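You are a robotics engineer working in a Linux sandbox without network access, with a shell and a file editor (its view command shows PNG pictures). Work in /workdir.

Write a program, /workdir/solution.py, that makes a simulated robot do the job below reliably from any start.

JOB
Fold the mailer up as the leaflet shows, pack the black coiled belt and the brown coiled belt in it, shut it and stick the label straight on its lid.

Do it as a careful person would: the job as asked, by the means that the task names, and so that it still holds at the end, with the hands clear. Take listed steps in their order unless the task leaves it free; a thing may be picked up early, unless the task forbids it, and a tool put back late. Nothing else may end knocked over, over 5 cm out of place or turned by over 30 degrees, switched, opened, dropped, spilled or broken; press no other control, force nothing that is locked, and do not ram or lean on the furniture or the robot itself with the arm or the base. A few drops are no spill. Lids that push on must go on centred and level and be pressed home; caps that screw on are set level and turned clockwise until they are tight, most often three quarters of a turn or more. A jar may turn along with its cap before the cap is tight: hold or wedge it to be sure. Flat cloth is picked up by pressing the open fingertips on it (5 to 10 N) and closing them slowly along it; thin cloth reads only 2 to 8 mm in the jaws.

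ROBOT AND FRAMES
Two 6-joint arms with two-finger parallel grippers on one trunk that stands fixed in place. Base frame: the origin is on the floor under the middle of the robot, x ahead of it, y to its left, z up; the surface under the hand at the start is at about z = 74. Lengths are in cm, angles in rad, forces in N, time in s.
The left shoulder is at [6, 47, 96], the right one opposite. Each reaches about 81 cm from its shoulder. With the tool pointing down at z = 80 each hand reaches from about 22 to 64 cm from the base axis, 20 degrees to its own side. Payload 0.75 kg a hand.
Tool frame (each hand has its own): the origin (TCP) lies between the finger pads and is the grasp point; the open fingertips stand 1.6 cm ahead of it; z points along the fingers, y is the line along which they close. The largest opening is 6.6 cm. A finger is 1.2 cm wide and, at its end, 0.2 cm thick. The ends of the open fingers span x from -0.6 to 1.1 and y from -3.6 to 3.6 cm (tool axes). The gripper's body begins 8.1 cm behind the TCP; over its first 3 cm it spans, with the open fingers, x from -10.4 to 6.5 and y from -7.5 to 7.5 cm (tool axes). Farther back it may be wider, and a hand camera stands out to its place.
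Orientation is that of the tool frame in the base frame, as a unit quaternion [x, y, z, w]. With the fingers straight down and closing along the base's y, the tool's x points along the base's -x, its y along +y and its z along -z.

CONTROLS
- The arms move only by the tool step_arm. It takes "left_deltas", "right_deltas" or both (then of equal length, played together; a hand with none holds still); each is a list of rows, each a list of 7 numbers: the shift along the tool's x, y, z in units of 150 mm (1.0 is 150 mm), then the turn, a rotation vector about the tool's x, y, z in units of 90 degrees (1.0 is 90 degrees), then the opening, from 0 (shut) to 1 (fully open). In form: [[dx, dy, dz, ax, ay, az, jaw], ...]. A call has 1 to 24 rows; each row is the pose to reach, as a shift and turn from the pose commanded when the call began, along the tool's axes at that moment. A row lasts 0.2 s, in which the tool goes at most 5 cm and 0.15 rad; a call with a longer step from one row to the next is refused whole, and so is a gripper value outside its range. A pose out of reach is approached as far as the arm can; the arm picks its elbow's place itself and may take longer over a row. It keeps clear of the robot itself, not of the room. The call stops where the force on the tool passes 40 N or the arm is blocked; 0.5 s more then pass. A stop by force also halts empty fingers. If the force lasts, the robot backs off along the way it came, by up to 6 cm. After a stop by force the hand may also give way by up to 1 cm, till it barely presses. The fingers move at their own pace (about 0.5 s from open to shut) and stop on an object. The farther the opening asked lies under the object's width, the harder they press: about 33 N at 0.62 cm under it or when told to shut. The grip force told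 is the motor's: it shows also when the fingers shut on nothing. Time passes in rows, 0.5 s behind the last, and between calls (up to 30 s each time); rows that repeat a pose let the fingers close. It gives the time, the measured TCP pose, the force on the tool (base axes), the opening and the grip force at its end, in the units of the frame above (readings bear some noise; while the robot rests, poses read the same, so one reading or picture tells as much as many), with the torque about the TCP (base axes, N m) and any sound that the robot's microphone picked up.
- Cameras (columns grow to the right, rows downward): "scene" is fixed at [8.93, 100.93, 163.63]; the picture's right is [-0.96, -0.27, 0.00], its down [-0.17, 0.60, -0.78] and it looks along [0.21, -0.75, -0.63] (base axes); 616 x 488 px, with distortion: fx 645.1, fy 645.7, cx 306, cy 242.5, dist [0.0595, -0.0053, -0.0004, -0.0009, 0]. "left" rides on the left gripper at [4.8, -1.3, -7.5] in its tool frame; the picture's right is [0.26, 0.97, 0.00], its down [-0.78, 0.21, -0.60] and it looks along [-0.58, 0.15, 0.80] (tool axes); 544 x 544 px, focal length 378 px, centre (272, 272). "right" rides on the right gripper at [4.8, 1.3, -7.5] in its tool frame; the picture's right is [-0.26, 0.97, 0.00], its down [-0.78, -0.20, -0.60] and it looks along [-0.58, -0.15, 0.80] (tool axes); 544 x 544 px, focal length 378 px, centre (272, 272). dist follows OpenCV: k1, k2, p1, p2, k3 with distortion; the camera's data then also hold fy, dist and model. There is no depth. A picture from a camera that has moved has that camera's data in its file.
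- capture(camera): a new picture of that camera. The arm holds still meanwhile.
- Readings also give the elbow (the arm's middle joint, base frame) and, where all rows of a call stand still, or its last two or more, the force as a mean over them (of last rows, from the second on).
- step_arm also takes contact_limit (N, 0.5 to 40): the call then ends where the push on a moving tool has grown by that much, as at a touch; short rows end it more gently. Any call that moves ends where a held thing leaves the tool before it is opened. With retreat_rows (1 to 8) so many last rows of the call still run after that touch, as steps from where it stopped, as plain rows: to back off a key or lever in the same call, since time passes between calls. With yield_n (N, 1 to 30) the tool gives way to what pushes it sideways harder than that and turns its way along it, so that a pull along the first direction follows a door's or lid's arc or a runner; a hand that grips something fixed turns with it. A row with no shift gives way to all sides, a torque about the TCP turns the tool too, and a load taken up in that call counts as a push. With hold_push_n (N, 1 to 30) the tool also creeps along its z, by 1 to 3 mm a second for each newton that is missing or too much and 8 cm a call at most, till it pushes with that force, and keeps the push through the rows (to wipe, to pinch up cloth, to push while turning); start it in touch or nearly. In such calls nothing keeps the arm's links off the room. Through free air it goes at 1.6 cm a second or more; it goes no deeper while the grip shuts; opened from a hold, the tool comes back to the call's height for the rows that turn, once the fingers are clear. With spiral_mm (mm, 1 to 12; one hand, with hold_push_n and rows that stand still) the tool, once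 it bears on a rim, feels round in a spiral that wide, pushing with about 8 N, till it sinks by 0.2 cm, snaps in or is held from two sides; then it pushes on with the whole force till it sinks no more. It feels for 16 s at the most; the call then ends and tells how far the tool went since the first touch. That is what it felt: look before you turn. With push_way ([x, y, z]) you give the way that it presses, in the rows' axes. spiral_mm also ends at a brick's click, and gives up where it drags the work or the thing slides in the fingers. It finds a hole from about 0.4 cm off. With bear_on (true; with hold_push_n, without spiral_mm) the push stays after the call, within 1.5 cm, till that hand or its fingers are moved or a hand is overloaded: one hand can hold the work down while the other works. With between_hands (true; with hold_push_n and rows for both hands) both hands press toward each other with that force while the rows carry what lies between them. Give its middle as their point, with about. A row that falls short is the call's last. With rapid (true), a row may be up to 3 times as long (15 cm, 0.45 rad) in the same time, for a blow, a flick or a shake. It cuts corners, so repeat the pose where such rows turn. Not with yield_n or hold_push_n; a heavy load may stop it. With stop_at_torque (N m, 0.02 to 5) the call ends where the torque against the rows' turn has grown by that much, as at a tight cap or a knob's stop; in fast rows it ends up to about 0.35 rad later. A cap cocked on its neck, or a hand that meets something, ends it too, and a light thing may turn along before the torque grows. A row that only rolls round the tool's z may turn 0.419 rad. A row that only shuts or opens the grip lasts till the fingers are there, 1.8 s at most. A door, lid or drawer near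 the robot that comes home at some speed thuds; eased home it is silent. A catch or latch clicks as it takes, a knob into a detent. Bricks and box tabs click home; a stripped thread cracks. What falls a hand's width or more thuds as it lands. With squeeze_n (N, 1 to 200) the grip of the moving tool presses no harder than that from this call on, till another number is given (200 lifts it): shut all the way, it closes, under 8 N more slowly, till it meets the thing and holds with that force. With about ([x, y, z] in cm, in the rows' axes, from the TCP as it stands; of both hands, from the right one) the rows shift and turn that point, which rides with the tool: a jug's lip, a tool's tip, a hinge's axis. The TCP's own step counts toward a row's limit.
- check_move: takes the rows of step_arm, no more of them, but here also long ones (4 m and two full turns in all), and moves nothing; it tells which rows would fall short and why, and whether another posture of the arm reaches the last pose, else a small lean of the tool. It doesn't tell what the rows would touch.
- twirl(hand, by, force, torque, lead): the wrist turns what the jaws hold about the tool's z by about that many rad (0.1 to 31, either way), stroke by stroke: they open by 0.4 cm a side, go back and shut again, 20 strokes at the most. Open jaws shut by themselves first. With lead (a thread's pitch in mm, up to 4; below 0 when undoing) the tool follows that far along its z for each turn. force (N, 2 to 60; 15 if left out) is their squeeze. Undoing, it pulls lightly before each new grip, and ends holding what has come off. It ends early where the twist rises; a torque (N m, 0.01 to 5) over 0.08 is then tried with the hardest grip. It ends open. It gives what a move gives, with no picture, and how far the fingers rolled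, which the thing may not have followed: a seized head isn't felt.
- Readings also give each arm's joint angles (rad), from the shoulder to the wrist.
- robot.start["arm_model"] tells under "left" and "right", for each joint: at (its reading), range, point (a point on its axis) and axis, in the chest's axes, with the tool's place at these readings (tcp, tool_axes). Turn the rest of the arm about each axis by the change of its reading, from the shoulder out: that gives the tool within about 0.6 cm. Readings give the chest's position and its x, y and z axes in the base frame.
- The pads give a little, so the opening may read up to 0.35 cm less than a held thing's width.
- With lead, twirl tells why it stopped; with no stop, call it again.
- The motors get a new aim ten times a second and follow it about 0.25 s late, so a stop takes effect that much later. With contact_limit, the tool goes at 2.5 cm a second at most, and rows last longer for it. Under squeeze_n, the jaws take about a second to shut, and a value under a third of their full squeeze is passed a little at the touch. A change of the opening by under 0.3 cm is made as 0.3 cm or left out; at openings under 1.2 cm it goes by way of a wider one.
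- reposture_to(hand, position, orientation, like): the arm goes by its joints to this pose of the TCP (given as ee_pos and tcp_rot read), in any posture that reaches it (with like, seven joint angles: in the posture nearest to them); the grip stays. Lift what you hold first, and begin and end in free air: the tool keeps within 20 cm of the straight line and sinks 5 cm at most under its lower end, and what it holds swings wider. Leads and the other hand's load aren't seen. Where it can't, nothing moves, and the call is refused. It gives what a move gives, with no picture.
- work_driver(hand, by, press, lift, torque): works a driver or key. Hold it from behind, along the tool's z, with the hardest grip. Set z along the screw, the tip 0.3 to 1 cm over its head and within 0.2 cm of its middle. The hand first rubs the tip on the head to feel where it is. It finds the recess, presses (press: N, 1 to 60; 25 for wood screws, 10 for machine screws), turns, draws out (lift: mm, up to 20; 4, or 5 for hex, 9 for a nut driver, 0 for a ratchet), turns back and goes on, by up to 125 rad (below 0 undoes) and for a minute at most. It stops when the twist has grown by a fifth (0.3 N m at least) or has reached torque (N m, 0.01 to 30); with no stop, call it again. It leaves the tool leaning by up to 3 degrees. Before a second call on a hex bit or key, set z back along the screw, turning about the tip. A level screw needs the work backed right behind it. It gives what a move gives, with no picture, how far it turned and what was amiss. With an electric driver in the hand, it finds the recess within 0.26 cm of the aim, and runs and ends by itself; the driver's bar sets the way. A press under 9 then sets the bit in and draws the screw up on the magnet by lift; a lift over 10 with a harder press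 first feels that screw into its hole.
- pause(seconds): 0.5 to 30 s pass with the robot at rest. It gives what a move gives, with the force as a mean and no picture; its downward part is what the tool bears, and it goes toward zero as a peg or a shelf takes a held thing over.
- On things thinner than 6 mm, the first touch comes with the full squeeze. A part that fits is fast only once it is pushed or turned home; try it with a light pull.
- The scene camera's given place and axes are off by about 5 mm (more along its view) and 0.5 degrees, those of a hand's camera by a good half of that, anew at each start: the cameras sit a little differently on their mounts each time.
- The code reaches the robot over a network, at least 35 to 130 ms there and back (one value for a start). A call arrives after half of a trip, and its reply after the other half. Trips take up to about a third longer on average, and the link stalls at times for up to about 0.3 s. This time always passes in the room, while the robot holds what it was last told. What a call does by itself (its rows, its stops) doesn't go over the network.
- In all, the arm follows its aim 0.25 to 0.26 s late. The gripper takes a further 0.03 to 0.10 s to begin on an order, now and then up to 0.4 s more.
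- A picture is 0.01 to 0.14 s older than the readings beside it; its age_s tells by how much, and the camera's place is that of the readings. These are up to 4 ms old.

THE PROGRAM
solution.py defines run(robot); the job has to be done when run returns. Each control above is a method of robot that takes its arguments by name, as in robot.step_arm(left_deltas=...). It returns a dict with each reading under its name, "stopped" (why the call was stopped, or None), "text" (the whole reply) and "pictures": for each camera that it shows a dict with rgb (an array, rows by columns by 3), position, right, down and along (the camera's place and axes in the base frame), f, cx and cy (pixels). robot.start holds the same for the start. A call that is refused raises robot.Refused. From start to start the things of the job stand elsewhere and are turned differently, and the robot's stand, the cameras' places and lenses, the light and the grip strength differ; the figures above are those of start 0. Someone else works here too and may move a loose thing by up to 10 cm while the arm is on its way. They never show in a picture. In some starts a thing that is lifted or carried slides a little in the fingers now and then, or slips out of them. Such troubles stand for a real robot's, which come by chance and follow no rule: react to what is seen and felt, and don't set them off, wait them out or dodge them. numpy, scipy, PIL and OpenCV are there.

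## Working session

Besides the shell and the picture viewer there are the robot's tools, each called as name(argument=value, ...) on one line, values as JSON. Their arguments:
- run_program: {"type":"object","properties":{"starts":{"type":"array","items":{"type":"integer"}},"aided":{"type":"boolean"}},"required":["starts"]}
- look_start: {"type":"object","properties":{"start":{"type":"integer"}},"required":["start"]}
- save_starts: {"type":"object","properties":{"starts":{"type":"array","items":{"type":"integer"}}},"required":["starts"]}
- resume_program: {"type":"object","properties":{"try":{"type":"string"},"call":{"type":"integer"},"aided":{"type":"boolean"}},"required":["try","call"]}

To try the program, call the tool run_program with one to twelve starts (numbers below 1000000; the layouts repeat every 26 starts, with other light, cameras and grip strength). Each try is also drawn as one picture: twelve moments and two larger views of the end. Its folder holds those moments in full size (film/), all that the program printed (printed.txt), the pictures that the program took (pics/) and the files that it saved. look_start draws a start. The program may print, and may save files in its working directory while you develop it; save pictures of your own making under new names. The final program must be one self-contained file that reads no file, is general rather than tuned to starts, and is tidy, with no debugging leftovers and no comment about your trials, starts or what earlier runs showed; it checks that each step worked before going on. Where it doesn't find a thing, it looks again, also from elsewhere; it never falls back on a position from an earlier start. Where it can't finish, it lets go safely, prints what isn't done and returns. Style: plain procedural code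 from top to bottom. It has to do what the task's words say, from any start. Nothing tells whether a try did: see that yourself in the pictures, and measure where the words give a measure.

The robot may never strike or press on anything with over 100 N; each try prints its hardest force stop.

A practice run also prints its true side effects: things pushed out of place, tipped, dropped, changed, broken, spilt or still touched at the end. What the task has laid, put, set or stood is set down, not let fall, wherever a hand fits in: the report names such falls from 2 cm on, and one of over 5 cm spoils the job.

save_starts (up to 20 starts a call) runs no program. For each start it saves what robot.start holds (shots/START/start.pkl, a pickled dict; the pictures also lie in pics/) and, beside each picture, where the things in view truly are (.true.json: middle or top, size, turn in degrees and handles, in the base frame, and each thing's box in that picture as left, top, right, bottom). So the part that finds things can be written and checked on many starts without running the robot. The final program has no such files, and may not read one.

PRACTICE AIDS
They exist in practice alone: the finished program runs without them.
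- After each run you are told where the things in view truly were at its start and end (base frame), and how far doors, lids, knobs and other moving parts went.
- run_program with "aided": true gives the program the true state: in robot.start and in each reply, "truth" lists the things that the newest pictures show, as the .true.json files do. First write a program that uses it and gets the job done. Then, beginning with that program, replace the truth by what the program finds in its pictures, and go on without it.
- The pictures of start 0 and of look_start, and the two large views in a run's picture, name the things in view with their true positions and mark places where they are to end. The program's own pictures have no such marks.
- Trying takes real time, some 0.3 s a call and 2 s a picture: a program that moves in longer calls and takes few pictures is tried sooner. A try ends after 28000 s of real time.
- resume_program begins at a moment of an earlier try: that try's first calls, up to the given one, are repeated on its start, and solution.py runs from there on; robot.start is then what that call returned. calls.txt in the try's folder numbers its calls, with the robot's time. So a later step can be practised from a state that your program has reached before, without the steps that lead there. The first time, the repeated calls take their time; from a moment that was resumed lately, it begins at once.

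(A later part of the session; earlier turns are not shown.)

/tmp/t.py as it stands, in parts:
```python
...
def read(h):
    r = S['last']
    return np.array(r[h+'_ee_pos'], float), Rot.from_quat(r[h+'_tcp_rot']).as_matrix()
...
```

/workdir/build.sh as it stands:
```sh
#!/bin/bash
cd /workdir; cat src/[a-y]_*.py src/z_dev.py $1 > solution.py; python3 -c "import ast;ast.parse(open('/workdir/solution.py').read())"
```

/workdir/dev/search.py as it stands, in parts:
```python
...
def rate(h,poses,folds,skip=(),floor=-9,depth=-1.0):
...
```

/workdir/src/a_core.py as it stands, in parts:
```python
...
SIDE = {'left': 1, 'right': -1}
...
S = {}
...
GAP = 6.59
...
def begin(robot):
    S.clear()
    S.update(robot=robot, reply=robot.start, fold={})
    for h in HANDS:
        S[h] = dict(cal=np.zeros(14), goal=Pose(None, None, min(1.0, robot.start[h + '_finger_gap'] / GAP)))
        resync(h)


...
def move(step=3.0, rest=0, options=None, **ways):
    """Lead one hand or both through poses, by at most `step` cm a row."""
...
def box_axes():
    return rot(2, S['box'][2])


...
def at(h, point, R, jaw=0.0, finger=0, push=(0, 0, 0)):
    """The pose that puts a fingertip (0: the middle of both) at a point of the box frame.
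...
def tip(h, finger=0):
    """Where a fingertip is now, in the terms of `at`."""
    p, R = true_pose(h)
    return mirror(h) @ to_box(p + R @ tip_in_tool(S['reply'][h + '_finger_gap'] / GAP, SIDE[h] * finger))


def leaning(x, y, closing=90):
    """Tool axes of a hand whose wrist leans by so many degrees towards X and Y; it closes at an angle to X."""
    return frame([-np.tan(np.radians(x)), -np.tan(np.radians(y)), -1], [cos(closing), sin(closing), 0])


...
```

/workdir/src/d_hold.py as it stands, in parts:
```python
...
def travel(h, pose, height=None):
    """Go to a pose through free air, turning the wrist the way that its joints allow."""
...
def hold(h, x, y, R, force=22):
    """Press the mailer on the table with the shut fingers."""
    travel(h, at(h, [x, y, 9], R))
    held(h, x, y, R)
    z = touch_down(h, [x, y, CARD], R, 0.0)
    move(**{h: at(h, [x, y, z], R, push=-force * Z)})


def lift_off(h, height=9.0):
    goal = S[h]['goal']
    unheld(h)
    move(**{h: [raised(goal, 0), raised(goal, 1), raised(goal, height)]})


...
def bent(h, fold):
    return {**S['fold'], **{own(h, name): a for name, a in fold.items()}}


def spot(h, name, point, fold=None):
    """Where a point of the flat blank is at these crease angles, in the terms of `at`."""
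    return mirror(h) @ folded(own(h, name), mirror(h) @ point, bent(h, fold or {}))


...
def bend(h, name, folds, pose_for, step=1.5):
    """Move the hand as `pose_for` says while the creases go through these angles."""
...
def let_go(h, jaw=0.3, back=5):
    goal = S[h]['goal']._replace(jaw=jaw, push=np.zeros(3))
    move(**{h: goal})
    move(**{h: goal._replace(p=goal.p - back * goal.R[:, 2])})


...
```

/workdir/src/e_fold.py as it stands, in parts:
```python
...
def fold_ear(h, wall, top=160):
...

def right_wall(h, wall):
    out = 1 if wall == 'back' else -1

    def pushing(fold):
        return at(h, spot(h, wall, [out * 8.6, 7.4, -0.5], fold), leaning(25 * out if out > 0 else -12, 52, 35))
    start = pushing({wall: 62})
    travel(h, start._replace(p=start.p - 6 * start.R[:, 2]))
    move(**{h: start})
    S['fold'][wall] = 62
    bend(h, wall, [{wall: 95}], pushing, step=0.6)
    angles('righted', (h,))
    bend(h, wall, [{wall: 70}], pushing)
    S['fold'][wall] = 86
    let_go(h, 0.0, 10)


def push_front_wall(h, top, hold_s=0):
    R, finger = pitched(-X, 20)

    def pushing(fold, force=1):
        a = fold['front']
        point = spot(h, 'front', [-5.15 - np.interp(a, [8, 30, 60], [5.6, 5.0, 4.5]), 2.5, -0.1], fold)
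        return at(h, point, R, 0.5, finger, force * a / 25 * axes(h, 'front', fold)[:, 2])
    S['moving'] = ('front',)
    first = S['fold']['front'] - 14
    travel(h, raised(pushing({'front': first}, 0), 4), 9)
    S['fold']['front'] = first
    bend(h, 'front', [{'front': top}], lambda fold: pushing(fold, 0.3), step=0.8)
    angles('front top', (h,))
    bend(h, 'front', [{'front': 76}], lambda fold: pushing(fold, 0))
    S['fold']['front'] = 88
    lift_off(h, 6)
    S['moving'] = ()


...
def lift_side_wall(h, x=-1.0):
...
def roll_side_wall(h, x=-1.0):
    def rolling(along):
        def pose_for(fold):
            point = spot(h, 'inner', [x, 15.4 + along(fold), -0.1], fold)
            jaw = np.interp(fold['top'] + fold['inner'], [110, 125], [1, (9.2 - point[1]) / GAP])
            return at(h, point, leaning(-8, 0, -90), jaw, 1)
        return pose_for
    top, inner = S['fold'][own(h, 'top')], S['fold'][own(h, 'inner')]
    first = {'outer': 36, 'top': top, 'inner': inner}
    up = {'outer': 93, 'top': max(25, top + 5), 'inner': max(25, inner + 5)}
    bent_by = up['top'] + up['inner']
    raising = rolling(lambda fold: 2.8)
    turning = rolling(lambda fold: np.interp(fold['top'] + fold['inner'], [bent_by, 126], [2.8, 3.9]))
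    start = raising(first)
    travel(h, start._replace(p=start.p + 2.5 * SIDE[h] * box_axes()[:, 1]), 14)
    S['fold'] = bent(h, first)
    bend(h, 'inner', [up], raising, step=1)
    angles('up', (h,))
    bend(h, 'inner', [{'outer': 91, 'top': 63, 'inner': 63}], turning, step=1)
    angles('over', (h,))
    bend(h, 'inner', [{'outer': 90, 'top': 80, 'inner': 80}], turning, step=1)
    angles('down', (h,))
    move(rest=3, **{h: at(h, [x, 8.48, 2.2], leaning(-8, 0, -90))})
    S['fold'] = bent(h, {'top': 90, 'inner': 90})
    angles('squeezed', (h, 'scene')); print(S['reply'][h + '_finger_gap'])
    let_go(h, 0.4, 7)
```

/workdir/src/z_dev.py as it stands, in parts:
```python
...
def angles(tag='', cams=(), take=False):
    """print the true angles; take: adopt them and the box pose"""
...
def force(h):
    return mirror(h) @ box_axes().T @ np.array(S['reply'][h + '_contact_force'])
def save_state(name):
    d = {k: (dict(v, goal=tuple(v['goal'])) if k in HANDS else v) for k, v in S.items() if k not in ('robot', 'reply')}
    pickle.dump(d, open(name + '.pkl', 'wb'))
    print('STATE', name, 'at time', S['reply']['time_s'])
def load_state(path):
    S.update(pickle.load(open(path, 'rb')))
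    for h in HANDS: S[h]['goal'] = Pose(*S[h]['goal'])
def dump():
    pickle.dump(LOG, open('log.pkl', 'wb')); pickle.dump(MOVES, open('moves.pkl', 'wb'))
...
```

```bash
cd /workdir && cat > dev/s1.py <<'EOF'
exec(open('/workdir/dev/search.py').read())
h='left'
S['fold']={'front':86,'left back ear':88,'left front ear':88}
fs=[{'back':a} for a in (72,84,95)]
for x in (7.6,8.6):
    out=[];best=0.2
    for lx in range(-10,61,10):
        for ly in range(31,66,8):
            for c in range(-180,180,15):
                R=leaning(lx,ly,c)
                poses=[at(h,spot(h,'back',[x,7.5,-0.5],f)+[0.8*(k==0),0,0],R) for k,f in enumerate(fs)]
                v,t=rate(h,poses,[bent(h,f) for f in fs],skip=(),floor=best*0.7,depth=-0.5)
                if t: out.append((min(v,2),lx,ly,c,t)); best=max(best,min(v,2))
    print(x)
    for o in sorted(out,reverse=True)[:6]: print('%.1f'%o[0],o[1:4],o[4])
EOF
time python3 dev/s1.py
```

```text
7.6
0.6 (0, 63, 0) slack 0.22 low 0.7 x 39 box 0.6 [ 6.5 -3.  -7. ] q3 [-1.57 -1.61 -1.62] q5 [2.33 2.37 2.38]
0.6 (10, 63, 0) slack 0.19 low 0.6 x 40 box 0.6 [-2.8  0.  -5. ] q3 [-1.46 -1.49 -1.5 ] q5 [2.23 2.27 2.29]
0.5 (20, 63, -15) slack 0.14 low 0.5 x 40 box 0.7 [-2.8  0.  -5. ] q3 [-1.37 -1.4  -1.4 ] q5 [2.26 2.3  2.31]
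0.5 (30, 63, -15) slack 0.08 low 0.5 x 41 box 0.8 [-2.8  -1.04 -5.  ] q3 [-1.28 -1.3  -1.31] q5 [2.17 2.21 2.22]
0.5 (10, 63, -15) slack 0.19 low 0.5 x 39 box 0.6 [ 6.5 -3.  -7. ] q3 [-1.47 -1.49 -1.51] q5 [2.35 2.39 2.41]
0.5 (-10, 63, 15) slack 0.26 low 0.5 x 38 box 0.5 [-2.8  -1.04 -5.  ] q3 [-1.7  -1.73 -1.75] q5 [2.32 2.36 2.37]
8.6
0.4 (0, 63, -90) slack 0.24 low 0.6 x 35 box 0.4 [ 0.87  5.91 -7.4 ] q3 [-1.56 -1.6  -1.62] q5 [-2.39 -2.35 -2.33]
0.4 (30, 63, -30) slack 0.10 low 1.2 x 41 box 0.4 [-2.4  -1.1  -3.98] q3 [-1.27 -1.3  -1.31] q5 [2.27 2.31 2.33]
0.4 (30, 63, -45) slack 0.10 low 1.0 x 41 box 0.4 [-2.4   0.   -3.98] q3 [-1.27 -1.3  -1.31] q5 [2.4  2.44 2.46]
0.4 (20, 63, 60) slack 0.15 low 0.7 x 41 box 0.4 [-0.77 -2.19 -3.98] q3 [-1.35 -1.38 -1.39] q5 [1.29 1.34 1.36]
0.3 (20, 63, -120) slack 0.16 low 0.3 x 39 box 0.3 [ 1.4   2.19 -3.98] q3 [-1.36 -1.39 -1.4 ] q5 [-1.82 -1.78 -1.76]
0.3 (30, 63, 45) slack 0.09 low 1.0 x 41 box 0.3 [-1.31 -2.19 -3.98] q3 [-1.27 -1.29 -1.31] q5 [1.48 1.52 1.54]
real	0m5.112s
user	0m5.258s
sys	0m0.052s
```

```bash
cd /workdir && cat > dev/s1.py <<'EOF'
exec(open('/workdir/dev/search.py').read())
h='left'
S['fold']={'front':86,'left back ear':88,'left front ear':88}
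fs=[{'back':66,'lid':0},{'back':84,'lid':4},{'back':95,'lid':8}]
for x,y in ((16.5,10.5),(17.5,10.5)):
    out=[];best=0.2
    for lx in range(0,61,15):
        for ly in range(15,81,10):
            for c in range(-180,180,15):
                R=leaning(lx,ly,c)
                poses=[at(h,spot(h,'wing',[x,y,-0.5],f),R) for k,f in enumerate(fs)]
                v,t=rate(h,poses,[bent(h,f) for f in fs],skip=(),floor=best*0.7,depth=-0.5)
                if t: out.append((min(v,2),lx,ly,c,t)); best=max(best,min(v,2))
    print(x)
    for o in sorted(out,reverse=True)[:8]: print('%.1f'%o[0],o[1:4],o[4])
EOF
time python3 dev/s1.py
```

```text
16.5
0.7 (45, 75, -135) slack 0.13 low 2.2 x 42 box 0.7 [ 1.72  0.58 -1.44] q3 [-1.39 -1.42 -1.45] q5 [-1.39 -1.29 -1.22]
0.7 (45, 75, 30) slack 0.14 low 5.9 x 43 box 0.7 [-1.2   0.   -0.93] q3 [-1.39 -1.42 -1.45] q5 [1.9  2.   2.07]
0.7 (30, 75, -120) slack 0.21 low 2.8 x 39 box 0.7 [ 1.2   1.17 -1.44] q3 [-1.47 -1.51 -1.55] q5 [-1.5  -1.4  -1.33]
0.7 (45, 75, 45) slack 0.14 low 5.8 x 42 box 0.7 [-0.88 -1.17 -1.44] q3 [-1.39 -1.42 -1.45] q5 [1.73 1.84 1.91]
0.7 (45, 75, 75) slack 0.12 low 5.2 x 41 box 0.7 [ 1.01  0.   -0.93] q3 [-1.39 -1.42 -1.45] q5 [0.57 0.67 0.75]
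0.7 (45, 65, -15) slack 0.07 low 7.7 x 45 box 0.7 [-0.88 -1.17 -1.44] q3 [-1.16 -1.19 -1.21] q5 [1.92 2.03 2.1 ]
0.6 (30, 75, 60) slack 0.21 low 5.9 x 41 box 0.6 [-0.88 -1.17 -1.44] q3 [-1.46 -1.51 -1.54] q5 [1.63 1.72 1.79]
0.6 (30, 75, 75) slack 0.20 low 4.9 x 41 box 0.6 [ 1.01  0.   -0.93] q3 [-1.46 -1.51 -1.54] q5 [1.04 1.13 1.2 ]
17.5
1.1 (15, 25, 165) slack 0.12 low 15.5 x 51 box 1.1 [ 0.46  0.   -0.93] q3 [-0.5  -0.51 -0.52] q5 [-1.71 -1.68 -1.66]
1.1 (30, 45, -75) slack 0.11 low 11.7 x 51 box 1.1 [-0.36 -1.17 -1.44] q3 [-0.85 -0.87 -0.89] q5 [2.4  2.49 2.55]
1.1 (15, 35, 105) slack 0.25 low 13.9 x 51 box 1.1 [ 0.68  1.17 -1.44] q3 [-0.67 -0.69 -0.71] q5 [-0.64 -0.6  -0.57]
1.1 (15, 35, -30) slack 0.27 low 14.2 x 51 box 1.1 [-0.09  0.   -0.93] q3 [-0.67 -0.69 -0.71] q5 [1.79 1.83 1.86]
1.1 (15, 25, 150) slack 0.12 low 15.6 x 51 box 1.1 [ 0.46  0.   -0.93] q3 [-0.5  -0.51 -0.52] q5 [-1.48 -1.45 -1.43]
1.1 (30, 45, -90) slack 0.11 low 11.6 x 51 box 1.1 [-0.65  0.   -0.93] q3 [-0.85 -0.87 -0.89] q5 [2.67 2.76 2.82]
1.1 (15, 25, -30) slack 0.11 low 15.8 x 51 box 1.1 [-0.09  0.   -0.93] q3 [-0.5  -0.51 -0.52] q5 [1.65 1.68 1.7 ]
1.1 (15, 35, 135) slack 0.26 low 13.3 x 51 box 1.1 [ 1.01  0.   -0.93] q3 [-0.67 -0.69 -0.71] q5 [-1.13 -1.09 -1.06]
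real	0m4.282s
user	0m4.375s
sys	0m0.088s
```

```bash
cd /workdir && python3 - <<'EOF'
s=open('src/e_fold.py').read()
a=s.index('def right_wall('); b=s.index('def push_front_wall(')
t='''def right_front_wall(h):
    def pushing(fold):
        return at(h, spot(h, 'front', [-8.6, 7.2, -0.5], fold), leaning(-12, 50, 35))
    start = pushing({'front': 58})
    travel(h, start._replace(p=start.p - 5 * start.R[:, 2]))
    move(**{h: start})
    S['fold']['front'] = 58
    bend(h, 'front', [{'front': 96}], pushing, step=0.6)
    angles('righted', (h,))
    bend(h, 'front', [{'front': 70}], pushing)
    S['fold']['front'] = 88
    let_go(h, 0.0, 10)


def right_back_wall(h):
    def pushing(fold):
        return at(h, spot(h, 'wing', [17.5, 10.3, -0.5], fold), leaning(15, 35, 105))
    start = pushing({'back': 64})
    travel(h, start._replace(p=start.p + 5 * SIDE[h] * box_axes()[:, 1]))
    move(**{h: start})
    S['fold']['back'] = 64
    bend(h, 'wing', [{'back': 94, 'lid': 10}], pushing, step=0.8)
    angles('righted', (h, 'scene'))
    bend(h, 'wing', [{'back': 76, 'lid': 0}], pushing)
    S['fold']['back'] = 84
    move(**{h: S[h]['goal']._replace(p=S[h]['goal'].p + 7 * SIDE[h] * box_axes()[:, 1])})


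'''
open('src/e_fold.py','w').write(s[:a]+t+s[b:])
EOF
cat > dev/e11.py <<'EOF'
def run(robot):
    begin(robot)
    load_state('/workdir/runs/044_start20/s2.pkl'); h='left'
    S['tag']='ears'; S['region']=([-2,-1,0],[5,6,7])
    hold('right',0,6,leaning(-10,30,120),force=28)
    for w in ('back','front'):
        S['tag']=w+' ear'; fold_ear(h,w)
    S['tag']='righting'; right_front_wall(h); right_back_wall(h)
    angles('ears',('scene','left'),take=True); save_state('s3')
    S['tag']='lift'; lift_side_wall(h); save_state('s4')
    S['tag']='roll'; roll_side_wall('left'); angles('side',('scene','left'),take=True); save_state('s5')
    dump()
EOF
./build.sh dev/e11.py && OPT=ears python3 dev/dry.py runs/044_start20/s2.pkl | cut -c1-200
```

```text
  !! BOX back ear left left back ear 0.2 tool point [ 0.16 -1.17 -1.44] tcp [ 8.   12.08  2.2 ]
  !! BOX front ear left left front ear 0.3 tool point [-1.4   0.58 -1.44] tcp [-7.54 12.36  2.43]
  !! BOX righting right right front ear 0.4 tool point [ 2.8 -2.6 -5.8] tcp [ 0.02 -6.97  1.42] {'front': 96, 'back': 81, 'lfe': 88, 'lbe': 88, 'rfe': -10, 'rw': 0, 'lo': 0}
  !! BOX righting right lid 0.2 tool point [-2.6   7.6  -8.37] tcp [ 0.02 -6.97  1.42] {'front': 88, 'back': 89, 'lid': 8, 'lfe': 88, 'lbe': 88, 'rfe': -10, 'rw': 0, 'lo': 0}
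  !! BOX roll left left outer 0.5 tool point [-0.88 -1.79 -1.44] tcp [-1.54  7.41  4.86] {'front': 88, 'back': 84, 'lfe': 88, 'lbe': 88, 'rfe': -10, 'rw': 0, 'lo': 90, 'lt': 72, 'li': 72}
  !! OPT ears now slack 0.17 low 4.0 x 32 hand 3.6 box 0.1
  !! OPT ears 0 0.8 -1, 7, leaning(0, 54, 0) slack 0.38 low 1.0 x 31 hand inf box 1.3
  !! OPT ears 1 0.7 -1, 7, leaning(-10, 46, 100) slack 0.32 low 1.1 x 31 hand inf box 0.9
  !! OPT ears 2 0.7 0, 7, leaning(-10, 38, -160) slack 0.21 low 2.0 x 31 hand inf box 0.8
  !! OPT ears 3 0.6 0, 7, leaning(-20, 46, 20) slack 0.19 low 2.2 x 30 hand inf box 0.8
  !! OPT ears 4 0.6 0, 7, leaning(-10, 54, 0) slack 0.30 low 0.8 x 31 hand inf box 1.4
dry: calls 52 pics 0 time 120
```

```bash
cd /workdir && sed -i "s/hold('right',0,6,leaning(-10,30,120)/hold('right',-0.8,7,leaning(-10,42,103)/" dev/e11.py; ./build.sh dev/e11.py && python3 dev/dry.py runs/044_start20/s2.pkl | cut -c1-150
```

```text
  !! BOX back ear left left back ear 0.2 tool point [ 0.16 -1.17 -1.44] tcp [ 8.   12.08  2.2 ]
  !! BOX front ear left left front ear 0.3 tool point [-1.4   0.58 -1.44] tcp [-7.54 12.36  2.43]
  !! BOX roll left left outer 0.5 tool point [-0.88 -1.79 -1.44] tcp [-1.54  7.41  4.86] {'front': 88, 'back': 84, 'lfe': 88, 'lbe': 88, 'rfe': -10, '
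dry: calls 52 pics 0 time 120
```

resume_program(try="044_start20", call=140, aided=true)

```text
start 20: the program ran to its end; ended at 413 s after 72 calls; force stops 0; side effects: pk box is still touched; picture: runs/052_start20/film.png
truly, at the start (base frame, cm): mailer middle [33.8, 1.6, 74.1], turned -84.0 degrees; coiled belt middle [61.7, 25.5, 74.9], turned -159.0 degrees; mailer inside top [34.2, 1.7, 74.3], turned -84.0 degrees; coiled belt middle [31.9, 36.9, 74.9], turned 130.0 degrees; label middle [37.5, -29.2, 81.5], turned -101.0 degrees; mailer left inner wall middle [32.0, 19.8, 74.1], turned to -0.0 degrees (shut 90.0, open 0.0); mailer left wall top middle [32.3, 16.6, 74.1], turned to -0.0 degrees (shut 90.0, open 0.0); mailer left back ear middle [40.7, 13.1, 74.1], turned to 0.0 degrees (shut 90.0, open 0.0); mailer left outer wall middle [32.6, 13.4, 74.1], turned to -0.0 degrees (shut 90.0, open 0.0); coiled belt middle [48.4, 30.8, 74.9], turned -130.0 degrees; mailer left lid wing middle [48.8, 13.0, 74.1], turned to 0.0 degrees (shut 90.0, open 0.0); mailer right front ear middle [26.9, -9.9, 74.1], turned to -0.0 degrees (shut 90.0, open 0.0); mailer left front ear middle [24.8, 11.5, 74.1], turned to -0.0 degrees (shut 90.0, open 0.0); mailer right outer wall middle [35.0, -10.1, 74.1], turned to -0.0 degrees (shut 90.0, open 0.0); mailer right wall top middle [35.3, -13.4, 74.1], turned to -0.0 degrees (shut 90.0, open 0.0); mailer front wall middle [25.8, 0.8, 74.1], turned to 0.0 degrees (shut 90.0, open 0.0)
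truly, at the end (base frame, cm): mailer middle [40.5, 0.3, 74.1], turned -94.0 degrees; coiled belt middle [61.7, 25.5, 74.9], turned -159.0 degrees; mailer inside top [40.9, 0.2, 74.3], turned -94.0 degrees; coiled belt middle [31.9, 36.9, 74.9], turned 130.0 degrees; label middle [37.5, -29.2, 81.5], turned -101.0 degrees; mailer right outer wall middle [39.6, -11.5, 74.2], turned to 0.1 degrees (shut 90.0, open 0.0); mailer left inner wall middle [41.3, 10.0, 80.6], turned to 58.8 degrees (shut 90.0, open 0.0); mailer right front ear middle [33.9, -9.9, 76.9], turned to -10.2 degrees (shut 90.0, open 0.0); mailer right back ear middle [45.3, -10.9, 76.9], turned to -1.1 degrees (shut 90.0, open 0.0); mailer right wall top middle [39.4, -14.8, 74.2], turned to -0.1 degrees (shut 90.0, open 0.0); mailer left wall top middle [41.5, 12.7, 79.1], turned to 46.7 degrees (shut 90.0, open 0.0); mailer left front ear middle [38.0, 9.2, 77.2], turned to 83.5 degrees (shut 90.0, open 0.0); mailer left outer wall middle [41.4, 10.9, 76.5], turned to 51.6 degrees (shut 90.0, open 0.0); mailer front wall middle [35.1, 0.7, 77.1], turned to 84.1 degrees (shut 90.0, open 0.0); mailer left lid wing middle [47.8, 9.6, 85.0], turned to 1.5 degrees (shut 90.0, open 0.0); mailer left back ear middle [44.5, 8.6, 77.2], turned to 86.4 degrees (shut 90.0, open 0.0)
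truly, parts that move: mailer left inner wall turns from 90 (shut) to 0 (open) degrees: -0 at the start, -0 to 111.2 on the way, 58.8 at the end; mailer left wall top turns from 90 (shut) to 0 (open) degrees: -0 at the start, -1.4 to 86 on the way, 46.7 at the end; mailer left back ear turns from 90 (shut) to 0 (open) degrees: 0 at the start, -16.5 to 146.1 on the way, 86.4 at the end; mailer left outer wall turns from 90 (shut) to 0 (open) degrees: -0 at the start, -0 to 90.9 on the way, 51.6 at the end; mailer left lid wing turns from 90 (shut) to 0 (open) degrees: 0 at the start, 0 to 7.1 on the way, 1.5 at the end; mailer right front ear turns from 90 (shut) to 0 (open) degrees: -0 at the start, -10.2 to -0 on the way, -10.2 at the end; mailer left front ear turns from 90 (shut) to 0 (open) degrees: -0 at the start, -10.2 to 141.6 on the way, 83.5 at the end; mailer right outer wall turns from 90 (shut) to 0 (open) degrees: -0 at the start, -0 to 0.2 on the way, 0.1 at the end
ear top t=301 (0.0 0.0 0.1 y0 t0) front=86 back=70 lfe=-10 lbe=144 rfe=-10 rbe=-1
ear top t=321 (0.0 0.0 0.1 y0 t0) front=77 back=70 lfe=142 lbe=86 rfe=-10 rbe=-1
righted t=338 (0.0 -0.1 0.1 y0 t0) front=93 back=70 lfe=84 lbe=86 rfe=-10 rbe=-1
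righted t=351 (0.0 -0.1 0.1 y0 t0) front=86 back=93 lid=6 lbe=86 lw=7 rfe=-10 rbe=-1
ears t=354 (0.0 -0.1 0.1 y0 t0) front=86 back=82 lid=1 lbe=86 lw=2 rfe=-10 rbe=-1
STATE s3 at time 354.5
   pry in 0.19 angle 41.7 r 0.1
scooped t=377 (0.2 -0.2 0.1 y-1 t0) front=86 back=82 lfe=84 lbe=86 lo=10 lt=6 li=14 rfe=-10 rbe=-1
lifted t=381 (0.2 -0.2 0.1 y-1 t0) front=85 lid=1 lfe=90 lbe=90 lw=2 lo=90 lt=15 li=23 rfe=-10 rbe=-1
eased t=392 (0.2 -0.2 0.1 y-1 t0) front=85 back=82 lw=2 lo=50 lt=4 li=10 rfe=-10 rbe=-1
STATE s4 at time 392.1
up t=404 (0.2 -0.2 0.1 y-1 t0) front=84 lfe=95 lbe=93 lw=2 lo=91 lt=25 li=24 rfe=-10 rbe=-1
over t=406 (0.2 -0.2 0.1 y-1 t0) front=84 lfe=89 lbe=89 lw=2 lo=88 lt=86 li=36 rfe=-10 rbe=-1
down t=408 (0.2 -0.2 0.1 y-1 t0) front=84 lfe=89 lbe=89 lo=89 lt=86 li=71 rfe=-10 rbe=-1
squeezed t=410 (0.2 -0.2 0.1 y-1 t0) front=84 lfe=90 lbe=90 lo=90 lt=69 li=111 rfe=-10 rbe=-1
0.84
side t=413 (0.2 -0.2 0.1 y-1 t0) front=84 lfe=84 lbe=86 lw=2 lo=52 lt=47 li=59 rfe=-10 rbe=-1
STATE s5 at time 412.7
```

```bash
cd /workdir && python3 - <<'EOF'
import pickle,numpy as np
from PIL import Image
L=pickle.load(open('runs/052_start20/log.pkl','rb'))
for k,l in enumerate(L[-8:]):
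    T={t['name']:t for t in l['truth']}
    print(len(L)-8+k,l['name'],l['t'])
    for n in ('mailer','mailer left inner wall','mailer left wall top','mailer left outer wall'):
        if n in T and l['t']>407 and l['t']<411: print('   ',{k:v for k,v in T[n].items() if k not in ('box','shut','open')})
ims=[l['rgb'] for l in L[-8:] if l['name']=='left'][-4:]
Image.fromarray(np.vstack([np.hstack(ims[:2]),np.hstack(ims[2:])])).save('tmp/s.png')
EOF
```

```text
9 left 392.1
10 left 404.3
11 left 406.5
12 left 408.5
    {'name': 'mailer', 'centre': [40.5, 0.3, 74.1], 'size': [17.6, 10.3, 0.3], 'yaw': -94.0, 'tilt': 0, 'foot_top_z': [74.0, 74.3]}
    {'name': 'mailer left inner wall', 'centre': [41.1, 7.4, 77.5], 'handles': [[41.0, 6.5, 75.6]], 'moves': 'turns', 'axis': [1.0, -0.08, 0.0], 'pivot': [41.2, 8.6, 80.1], 'now': 70.8, 'shut_open': [90.0, 0.0]}
    {'name': 'mailer left wall top', 'centre': [41.2, 8.9, 80.1], 'moves': 'turns', 'axis': [1.0, -0.08, 0.0], 'pivot': [41.2, 9.2, 80.0], 'now': 86.0, 'shut_open': [90.0, 0.0]}
    {'name': 'mailer left outer wall', 'centre': [41.2, 9.2, 77.1], 'moves': 'turns', 'axis': [1.0, -0.08, 0.0], 'pivot': [41.2, 9.1, 74.1], 'now': 88.6, 'shut_open': [90.0, 0.0]}
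13 left 410.1
    {'name': 'mailer', 'centre': [40.5, 0.3, 74.1], 'size': [17.6, 10.3, 0.3], 'yaw': -94.0, 'tilt': 0, 'foot_top_z': [74.0, 74.3]}
    {'name': 'mailer left inner wall', 'centre': [41.2, 8.4, 77.4], 'handles': [[41.2, 8.4, 75.3]], 'moves': 'turns', 'axis': [1.0, -0.08, 0.0], 'pivot': [41.2, 8.4, 80.3], 'now': 111.2, 'shut_open': [90.0, 0.0]}
    {'name': 'mailer left wall top', 'centre': [41.2, 8.7, 80.2], 'moves': 'turns', 'axis': [1.0, -0.08, 0.0], 'pivot': [41.2, 9.1, 80.1], 'now': 68.8, 'shut_open': [90.0, 0.0]}
    {'name': 'mailer left outer wall', 'centre': [41.2, 9.1, 77.1], 'moves': 'turns', 'axis': [1.0, -0.08, 0.0], 'pivot': [41.2, 9.1, 74.1], 'now': 90.0, 'shut_open': [90.0, 0.0]}
14 scene 410.1
    {'name': 'mailer', 'centre': [40.5, 0.3, 74.1], 'size': [17.6, 10.3, 0.3], 'yaw': -94.0, 'tilt': 0, 'foot_top_z': [74.0, 74.3]}
    {'name': 'mailer left inner wall', 'centre': [41.2, 8.4, 77.4], 'handles': [[41.2, 8.4, 75.3]], 'moves': 'turns', 'axis': [1.0, -0.08, 0.0], 'pivot': [41.2, 8.4, 80.3], 'now': 111.2, 'shut_open': [90.0, 0.0]}
    {'name': 'mailer left wall top', 'centre': [41.2, 8.7, 80.2], 'moves': 'turns', 'axis': [1.0, -0.08, 0.0], 'pivot': [41.2, 9.1, 80.1], 'now': 68.8, 'shut_open': [90.0, 0.0]}
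    {'name': 'mailer left outer wall', 'centre': [41.2, 9.1, 77.1], 'moves': 'turns', 'axis': [1.0, -0.08, 0.0], 'pivot': [41.2, 9.1, 74.1], 'now': 90.0, 'shut_open': [90.0, 0.0]}
15 scene 412.7
16 left 412.7
```

View /workdir/tmp/s.png

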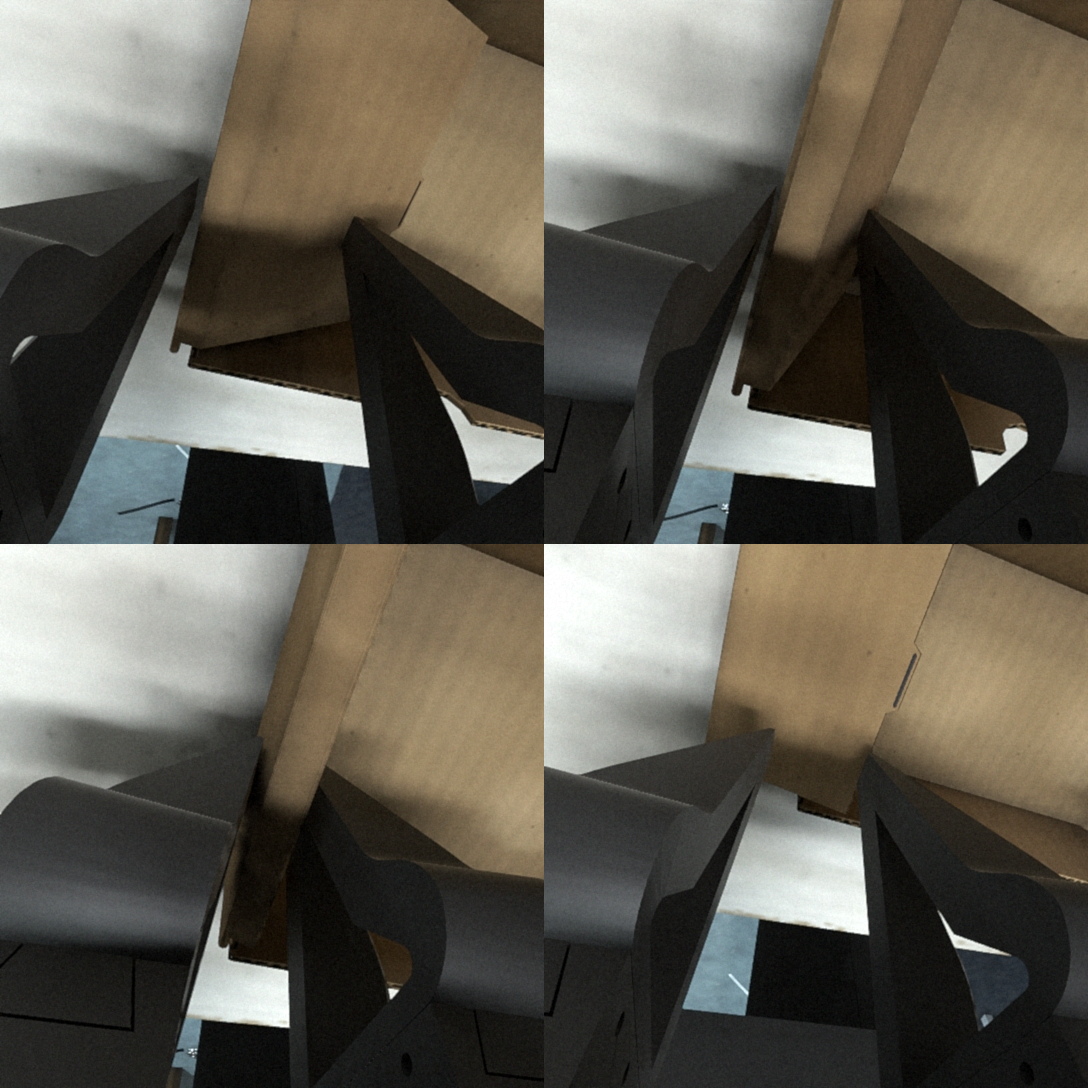

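```bash
cd /workdir && python3 - <<'EOF'
s=open('src/e_fold.py').read()
a=s.index("    move(rest=3, **{h: at(h, [x, 8.48, 2.2]")
t='''    R = leaning(-8, 0, -90)
    for gap, z in ((1.9, 2.0), (1.5, 1.8), (1.2, 1.6)):
        move(step=0.5, **{h: at(h, [x, 9.05 - gap / 2, z], R, gap / GAP)})
        angles('gap %.1f %.2f' % (gap, S['reply'][h + '_finger_gap']), (h,))
    move(rest=5, options=dict(squeeze_n=6), **{h: at(h, [x, 8.48, 1.6], R)})
    angles('soft %.2f' % S['reply'][h + '_finger_gap'], (h,))
    move(step=0.3, **{h: at(h, [x, 8.48, 1.6], R, push=-10 * Z)})
    angles('dragged %.2f' % S['reply'][h + '_finger_gap'], (h,))
    move(rest=3, options=dict(squeeze_n=200), **{h: at(h, [x, 8.48, 1.6], R, push=-20 * Z)})
    S['fold'] = bent(h, {'top': 90, 'inner': 90})
    angles('squeezed', (h, 'scene')); print(S['reply'][h + '_finger_gap'])
    let_go(h, 0.4, 7)
'''
open('src/e_fold.py','w').write(s[:a]+t)
EOF
cat > dev/e14.py <<'EOF'
def run(robot):
    begin(robot)
    load_state('/workdir/runs/052_start20/s4.pkl'); h='left'
    S['tag']='roll'
    roll_side_wall('left'); angles('side',('scene','left'),take=True); save_state('s1')
    dump()
EOF
./build.sh dev/e14.py && python3 dev/dry.py runs/052_start20/s4.pkl | cut -c1-120; grep -E " 392\.[0-9] s" runs/052_start20/calls.txt
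```

```text
  !! BOX roll left left outer 0.5 tool point [-0.88 -1.79 -1.44] tcp [-1.54  7.41  4.86] {'front': 86, 'back': 82, 'lid'
dry: calls 13 pics 0 time 25
196 392.1 s step_arm
197 392.2 s capture
```

resume_program(try="052_start20", call=197, aided=true)

```text
start 20: the program ran to its end; ended at 422 s after 25 calls; force stops 0; side effects: pk box is still touched; picture: runs/053_start20/film.png
truly, at the start (base frame, cm): mailer middle [33.8, 1.6, 74.1], turned -84.0 degrees; coiled belt middle [61.7, 25.5, 74.9], turned -159.0 degrees; mailer inside top [34.2, 1.7, 74.3], turned -84.0 degrees; coiled belt middle [31.9, 36.9, 74.9], turned 130.0 degrees; label middle [37.5, -29.2, 81.5], turned -101.0 degrees; mailer left inner wall middle [32.0, 19.8, 74.1], turned to -0.0 degrees (shut 90.0, open 0.0); mailer left wall top middle [32.3, 16.6, 74.1], turned to -0.0 degrees (shut 90.0, open 0.0); mailer left back ear middle [40.7, 13.1, 74.1], turned to 0.0 degrees (shut 90.0, open 0.0); mailer left outer wall middle [32.6, 13.4, 74.1], turned to -0.0 degrees (shut 90.0, open 0.0); coiled belt middle [48.4, 30.8, 74.9], turned -130.0 degrees; mailer left lid wing middle [48.8, 13.0, 74.1], turned to 0.0 degrees (shut 90.0, open 0.0); mailer right front ear middle [26.9, -9.9, 74.1], turned to -0.0 degrees (shut 90.0, open 0.0); mailer left front ear middle [24.8, 11.5, 74.1], turned to -0.0 degrees (shut 90.0, open 0.0); mailer right outer wall middle [35.0, -10.1, 74.1], turned to -0.0 degrees (shut 90.0, open 0.0); mailer right wall top middle [35.3, -13.4, 74.1], turned to -0.0 degrees (shut 90.0, open 0.0); mailer front wall middle [25.8, 0.8, 74.1], turned to 0.0 degrees (shut 90.0, open 0.0)
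truly, at the end (base frame, cm): mailer middle [40.5, 0.3, 74.1], turned -94.0 degrees; coiled belt middle [61.7, 25.5, 74.9], turned -159.0 degrees; mailer inside top [40.9, 0.3, 74.3], turned -94.0 degrees; coiled belt middle [31.9, 36.9, 74.9], turned 130.0 degrees; label middle [37.5, -29.2, 81.5], turned -101.0 degrees; mailer right outer wall middle [39.6, -11.5, 74.2], turned to 0.1 degrees (shut 90.0, open 0.0); mailer left wall top middle [41.1, 8.8, 80.2], turned to 69.5 degrees (shut 90.0, open 0.0); mailer right front ear middle [33.9, -9.9, 76.9], turned to -10.2 degrees (shut 90.0, open 0.0); mailer right back ear middle [45.3, -10.8, 76.9], turned to -1.1 degrees (shut 90.0, open 0.0); mailer left front ear middle [38.0, 9.0, 77.2], turned to 89.5 degrees (shut 90.0, open 0.0); mailer right wall top middle [39.4, -14.7, 74.2], turned to -0.1 degrees (shut 90.0, open 0.0); mailer left inner wall middle [41.1, 8.4, 77.4], turned to 109.0 degrees (shut 90.0, open 0.0); mailer left outer wall middle [41.2, 9.1, 77.1], turned to 89.8 degrees (shut 90.0, open 0.0); mailer left back ear middle [44.4, 8.6, 77.2], turned to 89.5 degrees (shut 90.0, open 0.0); mailer front wall middle [35.1, 0.7, 77.1], turned to 84.0 degrees (shut 90.0, open 0.0); mailer left lid wing middle [47.7, 9.6, 85.0], turned to 1.5 degrees (shut 90.0, open 0.0)
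truly, parts that move: mailer left inner wall turns from 90 (shut) to 0 (open) degrees: -0 at the start, -0 to 110.9 on the way, 109 at the end; mailer left wall top turns from 90 (shut) to 0 (open) degrees: -0 at the start, -1.4 to 86.8 on the way, 69.5 at the end; mailer left back ear turns from 90 (shut) to 0 (open) degrees: 0 at the start, -16.5 to 146.1 on the way, 89.5 at the end; mailer left outer wall turns from 90 (shut) to 0 (open) degrees: -0 at the start, -0 to 90.9 on the way, 89.8 at the end; mailer left lid wing turns from 90 (shut) to 0 (open) degrees: 0 at the start, 0 to 7.1 on the way, 1.5 at the end; mailer right front ear turns from 90 (shut) to 0 (open) degrees: -0 at the start, -10.2 to -0 on the way, -10.2 at the end; mailer left front ear turns from 90 (shut) to 0 (open) degrees: -0 at the start, -10.2 to 141.6 on the way, 89.5 at the end; mailer right outer wall turns from 90 (shut) to 0 (open) degrees: -0 at the start, -0 to 0.2 on the way, 0.1 at the end
up t=404 (0.2 -0.2 0.1 y-1 t0) front=84 lfe=96 lbe=94 lw=2 lo=91 lt=25 li=23 rfe=-10 rbe=-1
over t=407 (0.2 -0.2 0.1 y-1 t0) front=84 lfe=89 lbe=91 lw=2 lo=88 lt=85 li=37 rfe=-10 rbe=-1
down t=409 (0.2 -0.2 0.1 y-1 t0) front=84 lfe=89 lbe=89 lo=89 lt=86 li=71 rfe=-10 rbe=-1
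gap 1.9 1.98 t=410 (0.2 -0.2 0.1 y-1 t0) front=84 lfe=89 lbe=89 lo=89 lt=87 li=78 rfe=-10 rbe=-1
gap 1.5 1.75 t=412 (0.2 -0.2 0.1 y-1 t0) front=84 lfe=89 lbe=89 lo=89 lt=81 li=86 rfe=-10 rbe=-1
gap 1.2 1.31 t=414 (0.2 -0.2 0.1 y-1 t0) front=84 lfe=89 lbe=89 lo=89 lt=72 li=102 rfe=-10 rbe=-1
soft 1.31 t=416 (0.2 -0.2 0.1 y-1 t0) front=84 lfe=89 lbe=89 lo=89 lt=72 li=102 rfe=-10 rbe=-1
dragged 1.27 t=417 (0.2 -0.2 0.1 y-1 t0) front=84 back=82 lfe=89 lbe=89 lo=90 lt=70 li=107 rfe=-10 rbe=-1
squeezed t=419 (0.2 -0.2 0.1 y-1 t0) front=84 back=82 lfe=90 lbe=90 lo=90 lt=69 li=111 rfe=-10 rbe=-1
0.82
side t=422 (0.2 -0.2 0.1 y-1 t0) front=84 lfe=90 lbe=90 lw=2 lo=90 lt=70 li=109 rfe=-10 rbe=-1
STATE s1 at time 422.0
```

```bash
cd /workdir && python3 - <<'EOF'
import pickle,numpy as np
from PIL import Image
d=pickle.load(open('shots/20/start.pkl','rb')); print([k for k in d])
L=pickle.load(open('runs/053_start20/log.pkl','rb'))
for k,l in enumerate(L):
    T={t['name']:t for t in l['truth']}
    n='mailer left inner wall'
    if n in T: print(k,l['t'],T[n]['centre'],T[n]['handles'],T[n]['pivot'])
Image.fromarray(np.hstack([L[4]['rgb'],L[-1]['rgb']])).save('tmp/s.png')
EOF
```

```text
['stopped', 'text', 'time_s', 'left_ee_pos', 'left_tcp_rot', 'left_contact_force', 'left_torque', 'left_finger_gap', 'left_grasp_force', 'left_joint angles', 'left_elbow', 'right_ee_pos', 'right_tcp_rot', 'right_contact_force', 'right_torque', 'right_finger_gap', 'right_grasp_force', 'right_joint angles', 'right_elbow', 'chest position', 'chest axes', 'pictures', 'arm_model']
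0 404.5 [41.0, 6.6, 82.6] [[40.9, 5.0, 84.0]] [41.2, 8.7, 80.7]
1 406.8 [41.0, 6.1, 78.7] [[40.8, 4.3, 77.6]] [41.2, 8.6, 80.1]
2 409.3 [41.1, 7.4, 77.5] [[41.0, 6.5, 75.5]] [41.2, 8.6, 80.1]
3 410.5 [41.1, 7.7, 77.3] [[41.0, 7.1, 75.3]] [41.2, 8.5, 80.1]
4 412.0 [41.1, 7.9, 77.4] [[41.1, 7.4, 75.3]] [41.2, 8.5, 80.2]
5 413.5 [41.1, 8.2, 77.4] [[41.1, 7.9, 75.3]] [41.2, 8.5, 80.3]
6 415.5 [41.1, 8.2, 77.4] [[41.1, 7.9, 75.3]] [41.2, 8.5, 80.3]
7 417.2 [41.1, 8.3, 77.4] [[41.1, 8.2, 75.3]] [41.2, 8.5, 80.3]
8 419.0 [41.1, 8.5, 77.4] [[41.1, 8.5, 75.3]] [41.1, 8.5, 80.3]
9 419.0 [41.1, 8.5, 77.4] [[41.1, 8.5, 75.3]] [41.1, 8.5, 80.3]
10 422.0 [41.1, 8.4, 77.4] [[41.1, 8.4, 75.3]] [41.1, 8.5, 80.3]
11 422.0 [41.1, 8.4, 77.4] [[41.1, 8.4, 75.3]] [41.1, 8.5, 80.3]
```

View /workdir/tmp/s.png

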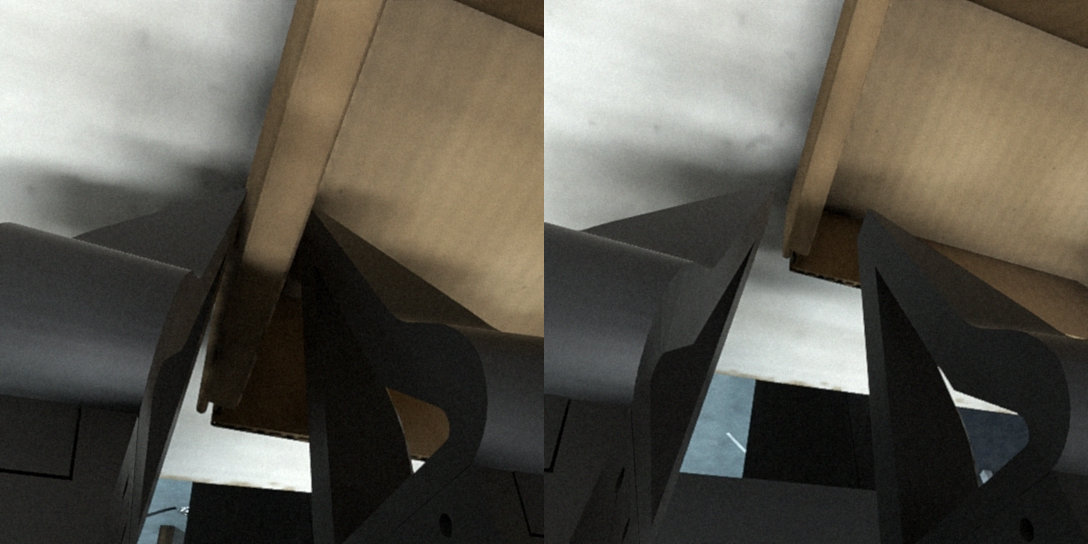

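```bash
cd /workdir && cat > dev/e14.py <<'EOF'
def run(robot):
    begin(robot)
    load_state('/workdir/runs/053_start20/s1.pkl'); h='left'
    S['tag']='press'
    R=leaning(-8,0,-90); S['moving']=('left top','left inner','left outer')
    move(**{h:[at(h,[-0.5,8.4,8.5],R,0.4),at(h,[-0.5,8.4,8.5],R,0.0)]})
    move(step=0.4,**{h:at(h,[-0.5,8.4,6.2],R)}); print(tip(h),force(h))
    for f in (6,12,20,28):
        move(**{h:at(h,[-0.5,8.4,6.2],R,push=-f*Z)}); angles('f%d'%f,(h,)); print(tip(h),force(h))
    print(S['reply']['text'][-600:])
    lift_off(h,6); angles('after',(h,'scene'),take=True); save_state('s1')
    dump()
EOF
./build.sh dev/e14.py && python3 dev/dry.py runs/053_start20/s1.pkl | cut -c1-120; tail -1 runs/053_start20/calls.txt
```

```text
dry: calls 7 pics 0 time 9
222 422.3 s capture
```

resume_program(try="053_start20", call=222, aided=true)

```text
start 20: the program ran to its end; ended at 432 s after 13 calls; force stops 0; side effects: pk box is still touched; picture: runs/054_start20/film.png
truly, at the start (base frame, cm): mailer middle [33.8, 1.6, 74.1], turned -84.0 degrees; coiled belt middle [61.7, 25.5, 74.9], turned -159.0 degrees; mailer inside top [34.2, 1.7, 74.3], turned -84.0 degrees; coiled belt middle [31.9, 36.9, 74.9], turned 130.0 degrees; label middle [37.5, -29.2, 81.5], turned -101.0 degrees; mailer left inner wall middle [32.0, 19.8, 74.1], turned to -0.0 degrees (shut 90.0, open 0.0); mailer left wall top middle [32.3, 16.6, 74.1], turned to -0.0 degrees (shut 90.0, open 0.0); mailer left back ear middle [40.7, 13.1, 74.1], turned to 0.0 degrees (shut 90.0, open 0.0); mailer left outer wall middle [32.6, 13.4, 74.1], turned to -0.0 degrees (shut 90.0, open 0.0); coiled belt middle [48.4, 30.8, 74.9], turned -130.0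 degrees; mailer left lid wing middle [48.8, 13.0, 74.1], turned to 0.0 degrees (shut 90.0, open 0.0); mailer right front ear middle [26.9, -9.9, 74.1], turned to -0.0 degrees (shut 90.0, open 0.0); mailer left front ear middle [24.8, 11.5, 74.1], turned to -0.0 degrees (shut 90.0, open 0.0); mailer right outer wall middle [35.0, -10.1, 74.1], turned to -0.0 degrees (shut 90.0, open 0.0); mailer right wall top middle [35.3, -13.4, 74.1], turned to -0.0 degrees (shut 90.0, open 0.0); mailer front wall middle [25.8, 0.8, 74.1], turned to 0.0 degrees (shut 90.0, open 0.0)
truly, at the end (base frame, cm): mailer middle [40.5, 0.3, 74.1], turned -94.0 degrees; coiled belt middle [61.7, 25.5, 74.9], turned -159.0 degrees; mailer inside top [40.9, 0.3, 74.3], turned -94.0 degrees; coiled belt middle [31.9, 36.9, 74.9], turned 130.0 degrees; label middle [37.5, -29.2, 81.5], turned -101.0 degrees; mailer right outer wall middle [39.6, -11.5, 74.2], turned to 0.1 degrees (shut 90.0, open 0.0); mailer right front ear middle [33.9, -9.9, 76.9], turned to -10.2 degrees (shut 90.0, open 0.0); mailer right back ear middle [45.3, -10.8, 76.9], turned to -1.1 degrees (shut 90.0, open 0.0); mailer right wall top middle [39.4, -14.7, 74.2], turned to -0.1 degrees (shut 90.0, open 0.0); mailer left inner wall middle [41.2, 9.9, 80.2], turned to 64.3 degrees (shut 90.0, open 0.0); mailer left lid wing middle [47.8, 9.6, 85.0], turned to 1.5 degrees (shut 90.0, open 0.0); mailer front wall middle [35.1, 0.7, 77.1], turned to 84.0 degrees (shut 90.0, open 0.0); mailer left wall top middle [41.4, 12.7, 79.1], turned to 48.6 degrees (shut 90.0, open 0.0); mailer right inner wall middle [39.1, -17.9, 74.2], turned to -0.0 degrees (shut 90.0, open 0.0); mailer back wall middle [46.1, -0.1, 77.1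], turned to 81.8 degrees (shut 90.0, open 0.0); mailer left front ear middle [38.0, 9.3, 77.2], turned to 83.5 degrees (shut 90.0, open 0.0)
truly, parts that move: mailer left inner wall turns from 90 (shut) to 0 (open) degrees: -0 at the start, -0 to 110.9 on the way, 64.3 at the end; mailer left wall top turns from 90 (shut) to 0 (open) degrees: -0 at the start, -0 to 86.8 on the way, 48.6 at the end; mailer left back ear turns from 90 (shut) to 0 (open) degrees: 0 at the start, 0 to 93.9 on the way, 89.8 at the end; mailer left outer wall turns from 90 (shut) to 0 (open) degrees: -0 at the start, -0 to 90.9 on the way, 90.3 at the end; mailer left lid wing turns from 90 (shut) to 0 (open) degrees: 0 at the start, 0 to 1.5 on the way, 1.5 at the end; mailer right front ear turns from 90 (shut) to 0 (open) degrees: -0 at the start, -10.2 to -0 on the way, -10.2 at the end; mailer left front ear turns from 90 (shut) to 0 (open) degrees: -0 at the start, -0 to 95.9 on the way, 83.5 at the end; mailer right outer wall turns from 90 (shut) to 0 (open) degrees: -0 at the start, -0 to 0.1 on the way, 0.1 at the end
[-0.25  8.72  6.45] [-2.4   1.23  6.4 ]
f6 t=426 (0.0 0.0 0.1 y0 t0) front=84 lfe=90 lbe=90 lw=2 lo=90 lt=69 li=110 rfe=-10 rbe=-1
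[-0.24  8.72  6.42] [-1.76  2.08 12.8 ]
f12 t=427 (0.0 0.0 0.1 y0 t0) front=84 lfe=90 lbe=90 lw=2 lo=90 lt=69 li=110 rfe=-10 rbe=-1
[-0.23  8.72  6.41] [-0.54  1.97 19.  ]
f20 t=428 (0.0 0.0 0.1 y0 t0) front=84 lfe=90 lbe=90 lw=2 lo=90 lt=69 li=109 rfe=-10 rbe=-1
[-0.22  8.74  6.4 ] [ 0.79  0.16 25.1 ]
f28 t=430 (0.0 0.0 0.1 y0 t0) front=84 lfe=90 lbe=90 lw=2 lo=90 lt=69 li=109 rfe=-10 rbe=-1
[-0.21  8.74  6.41] [ 1.03 -0.43 32.9 ]
_grasp_force: 24.3
left_joint angles: [0.885, 0.668, 0.0, 1.405, -0.169, 0.993, -2.302]
left_elbow: [20.7, 29.01, 115.91]
right_ee_pos: [39.6, -8.12, 75.7]
right_tcp_rot: [0.143, 0.921, 0.361, 0.032]
right_contact_force: [1.3, 1.9, 27.1]
right_torque: [0.31, -0.12, 0.08]
right_finger_gap: 0.0
right_grasp_force: 25.7
right_joint angles: [0.703, 0.681, 0.0, 1.885, 1.716, 0.412, -0.579]
right_elbow: [23.9, -31.79, 115.61]
left joints allow a turn about the tool's z of: [0.698, -5.236]
chest position: [-0.07, 0.0, 96.02]
chest axes: [[1.0, 0.0, 0.0007], [0.0, 1.0, -0.0001], [-0.0007, 0.0001, 1.0]]
after t=432 (0.0 0.0 0.1 y0 t0) front=84 back=82 lfe=84 lw=2 lt=49 li=64 rfe=-10 rbe=-1
STATE s1 at time 432.1
```

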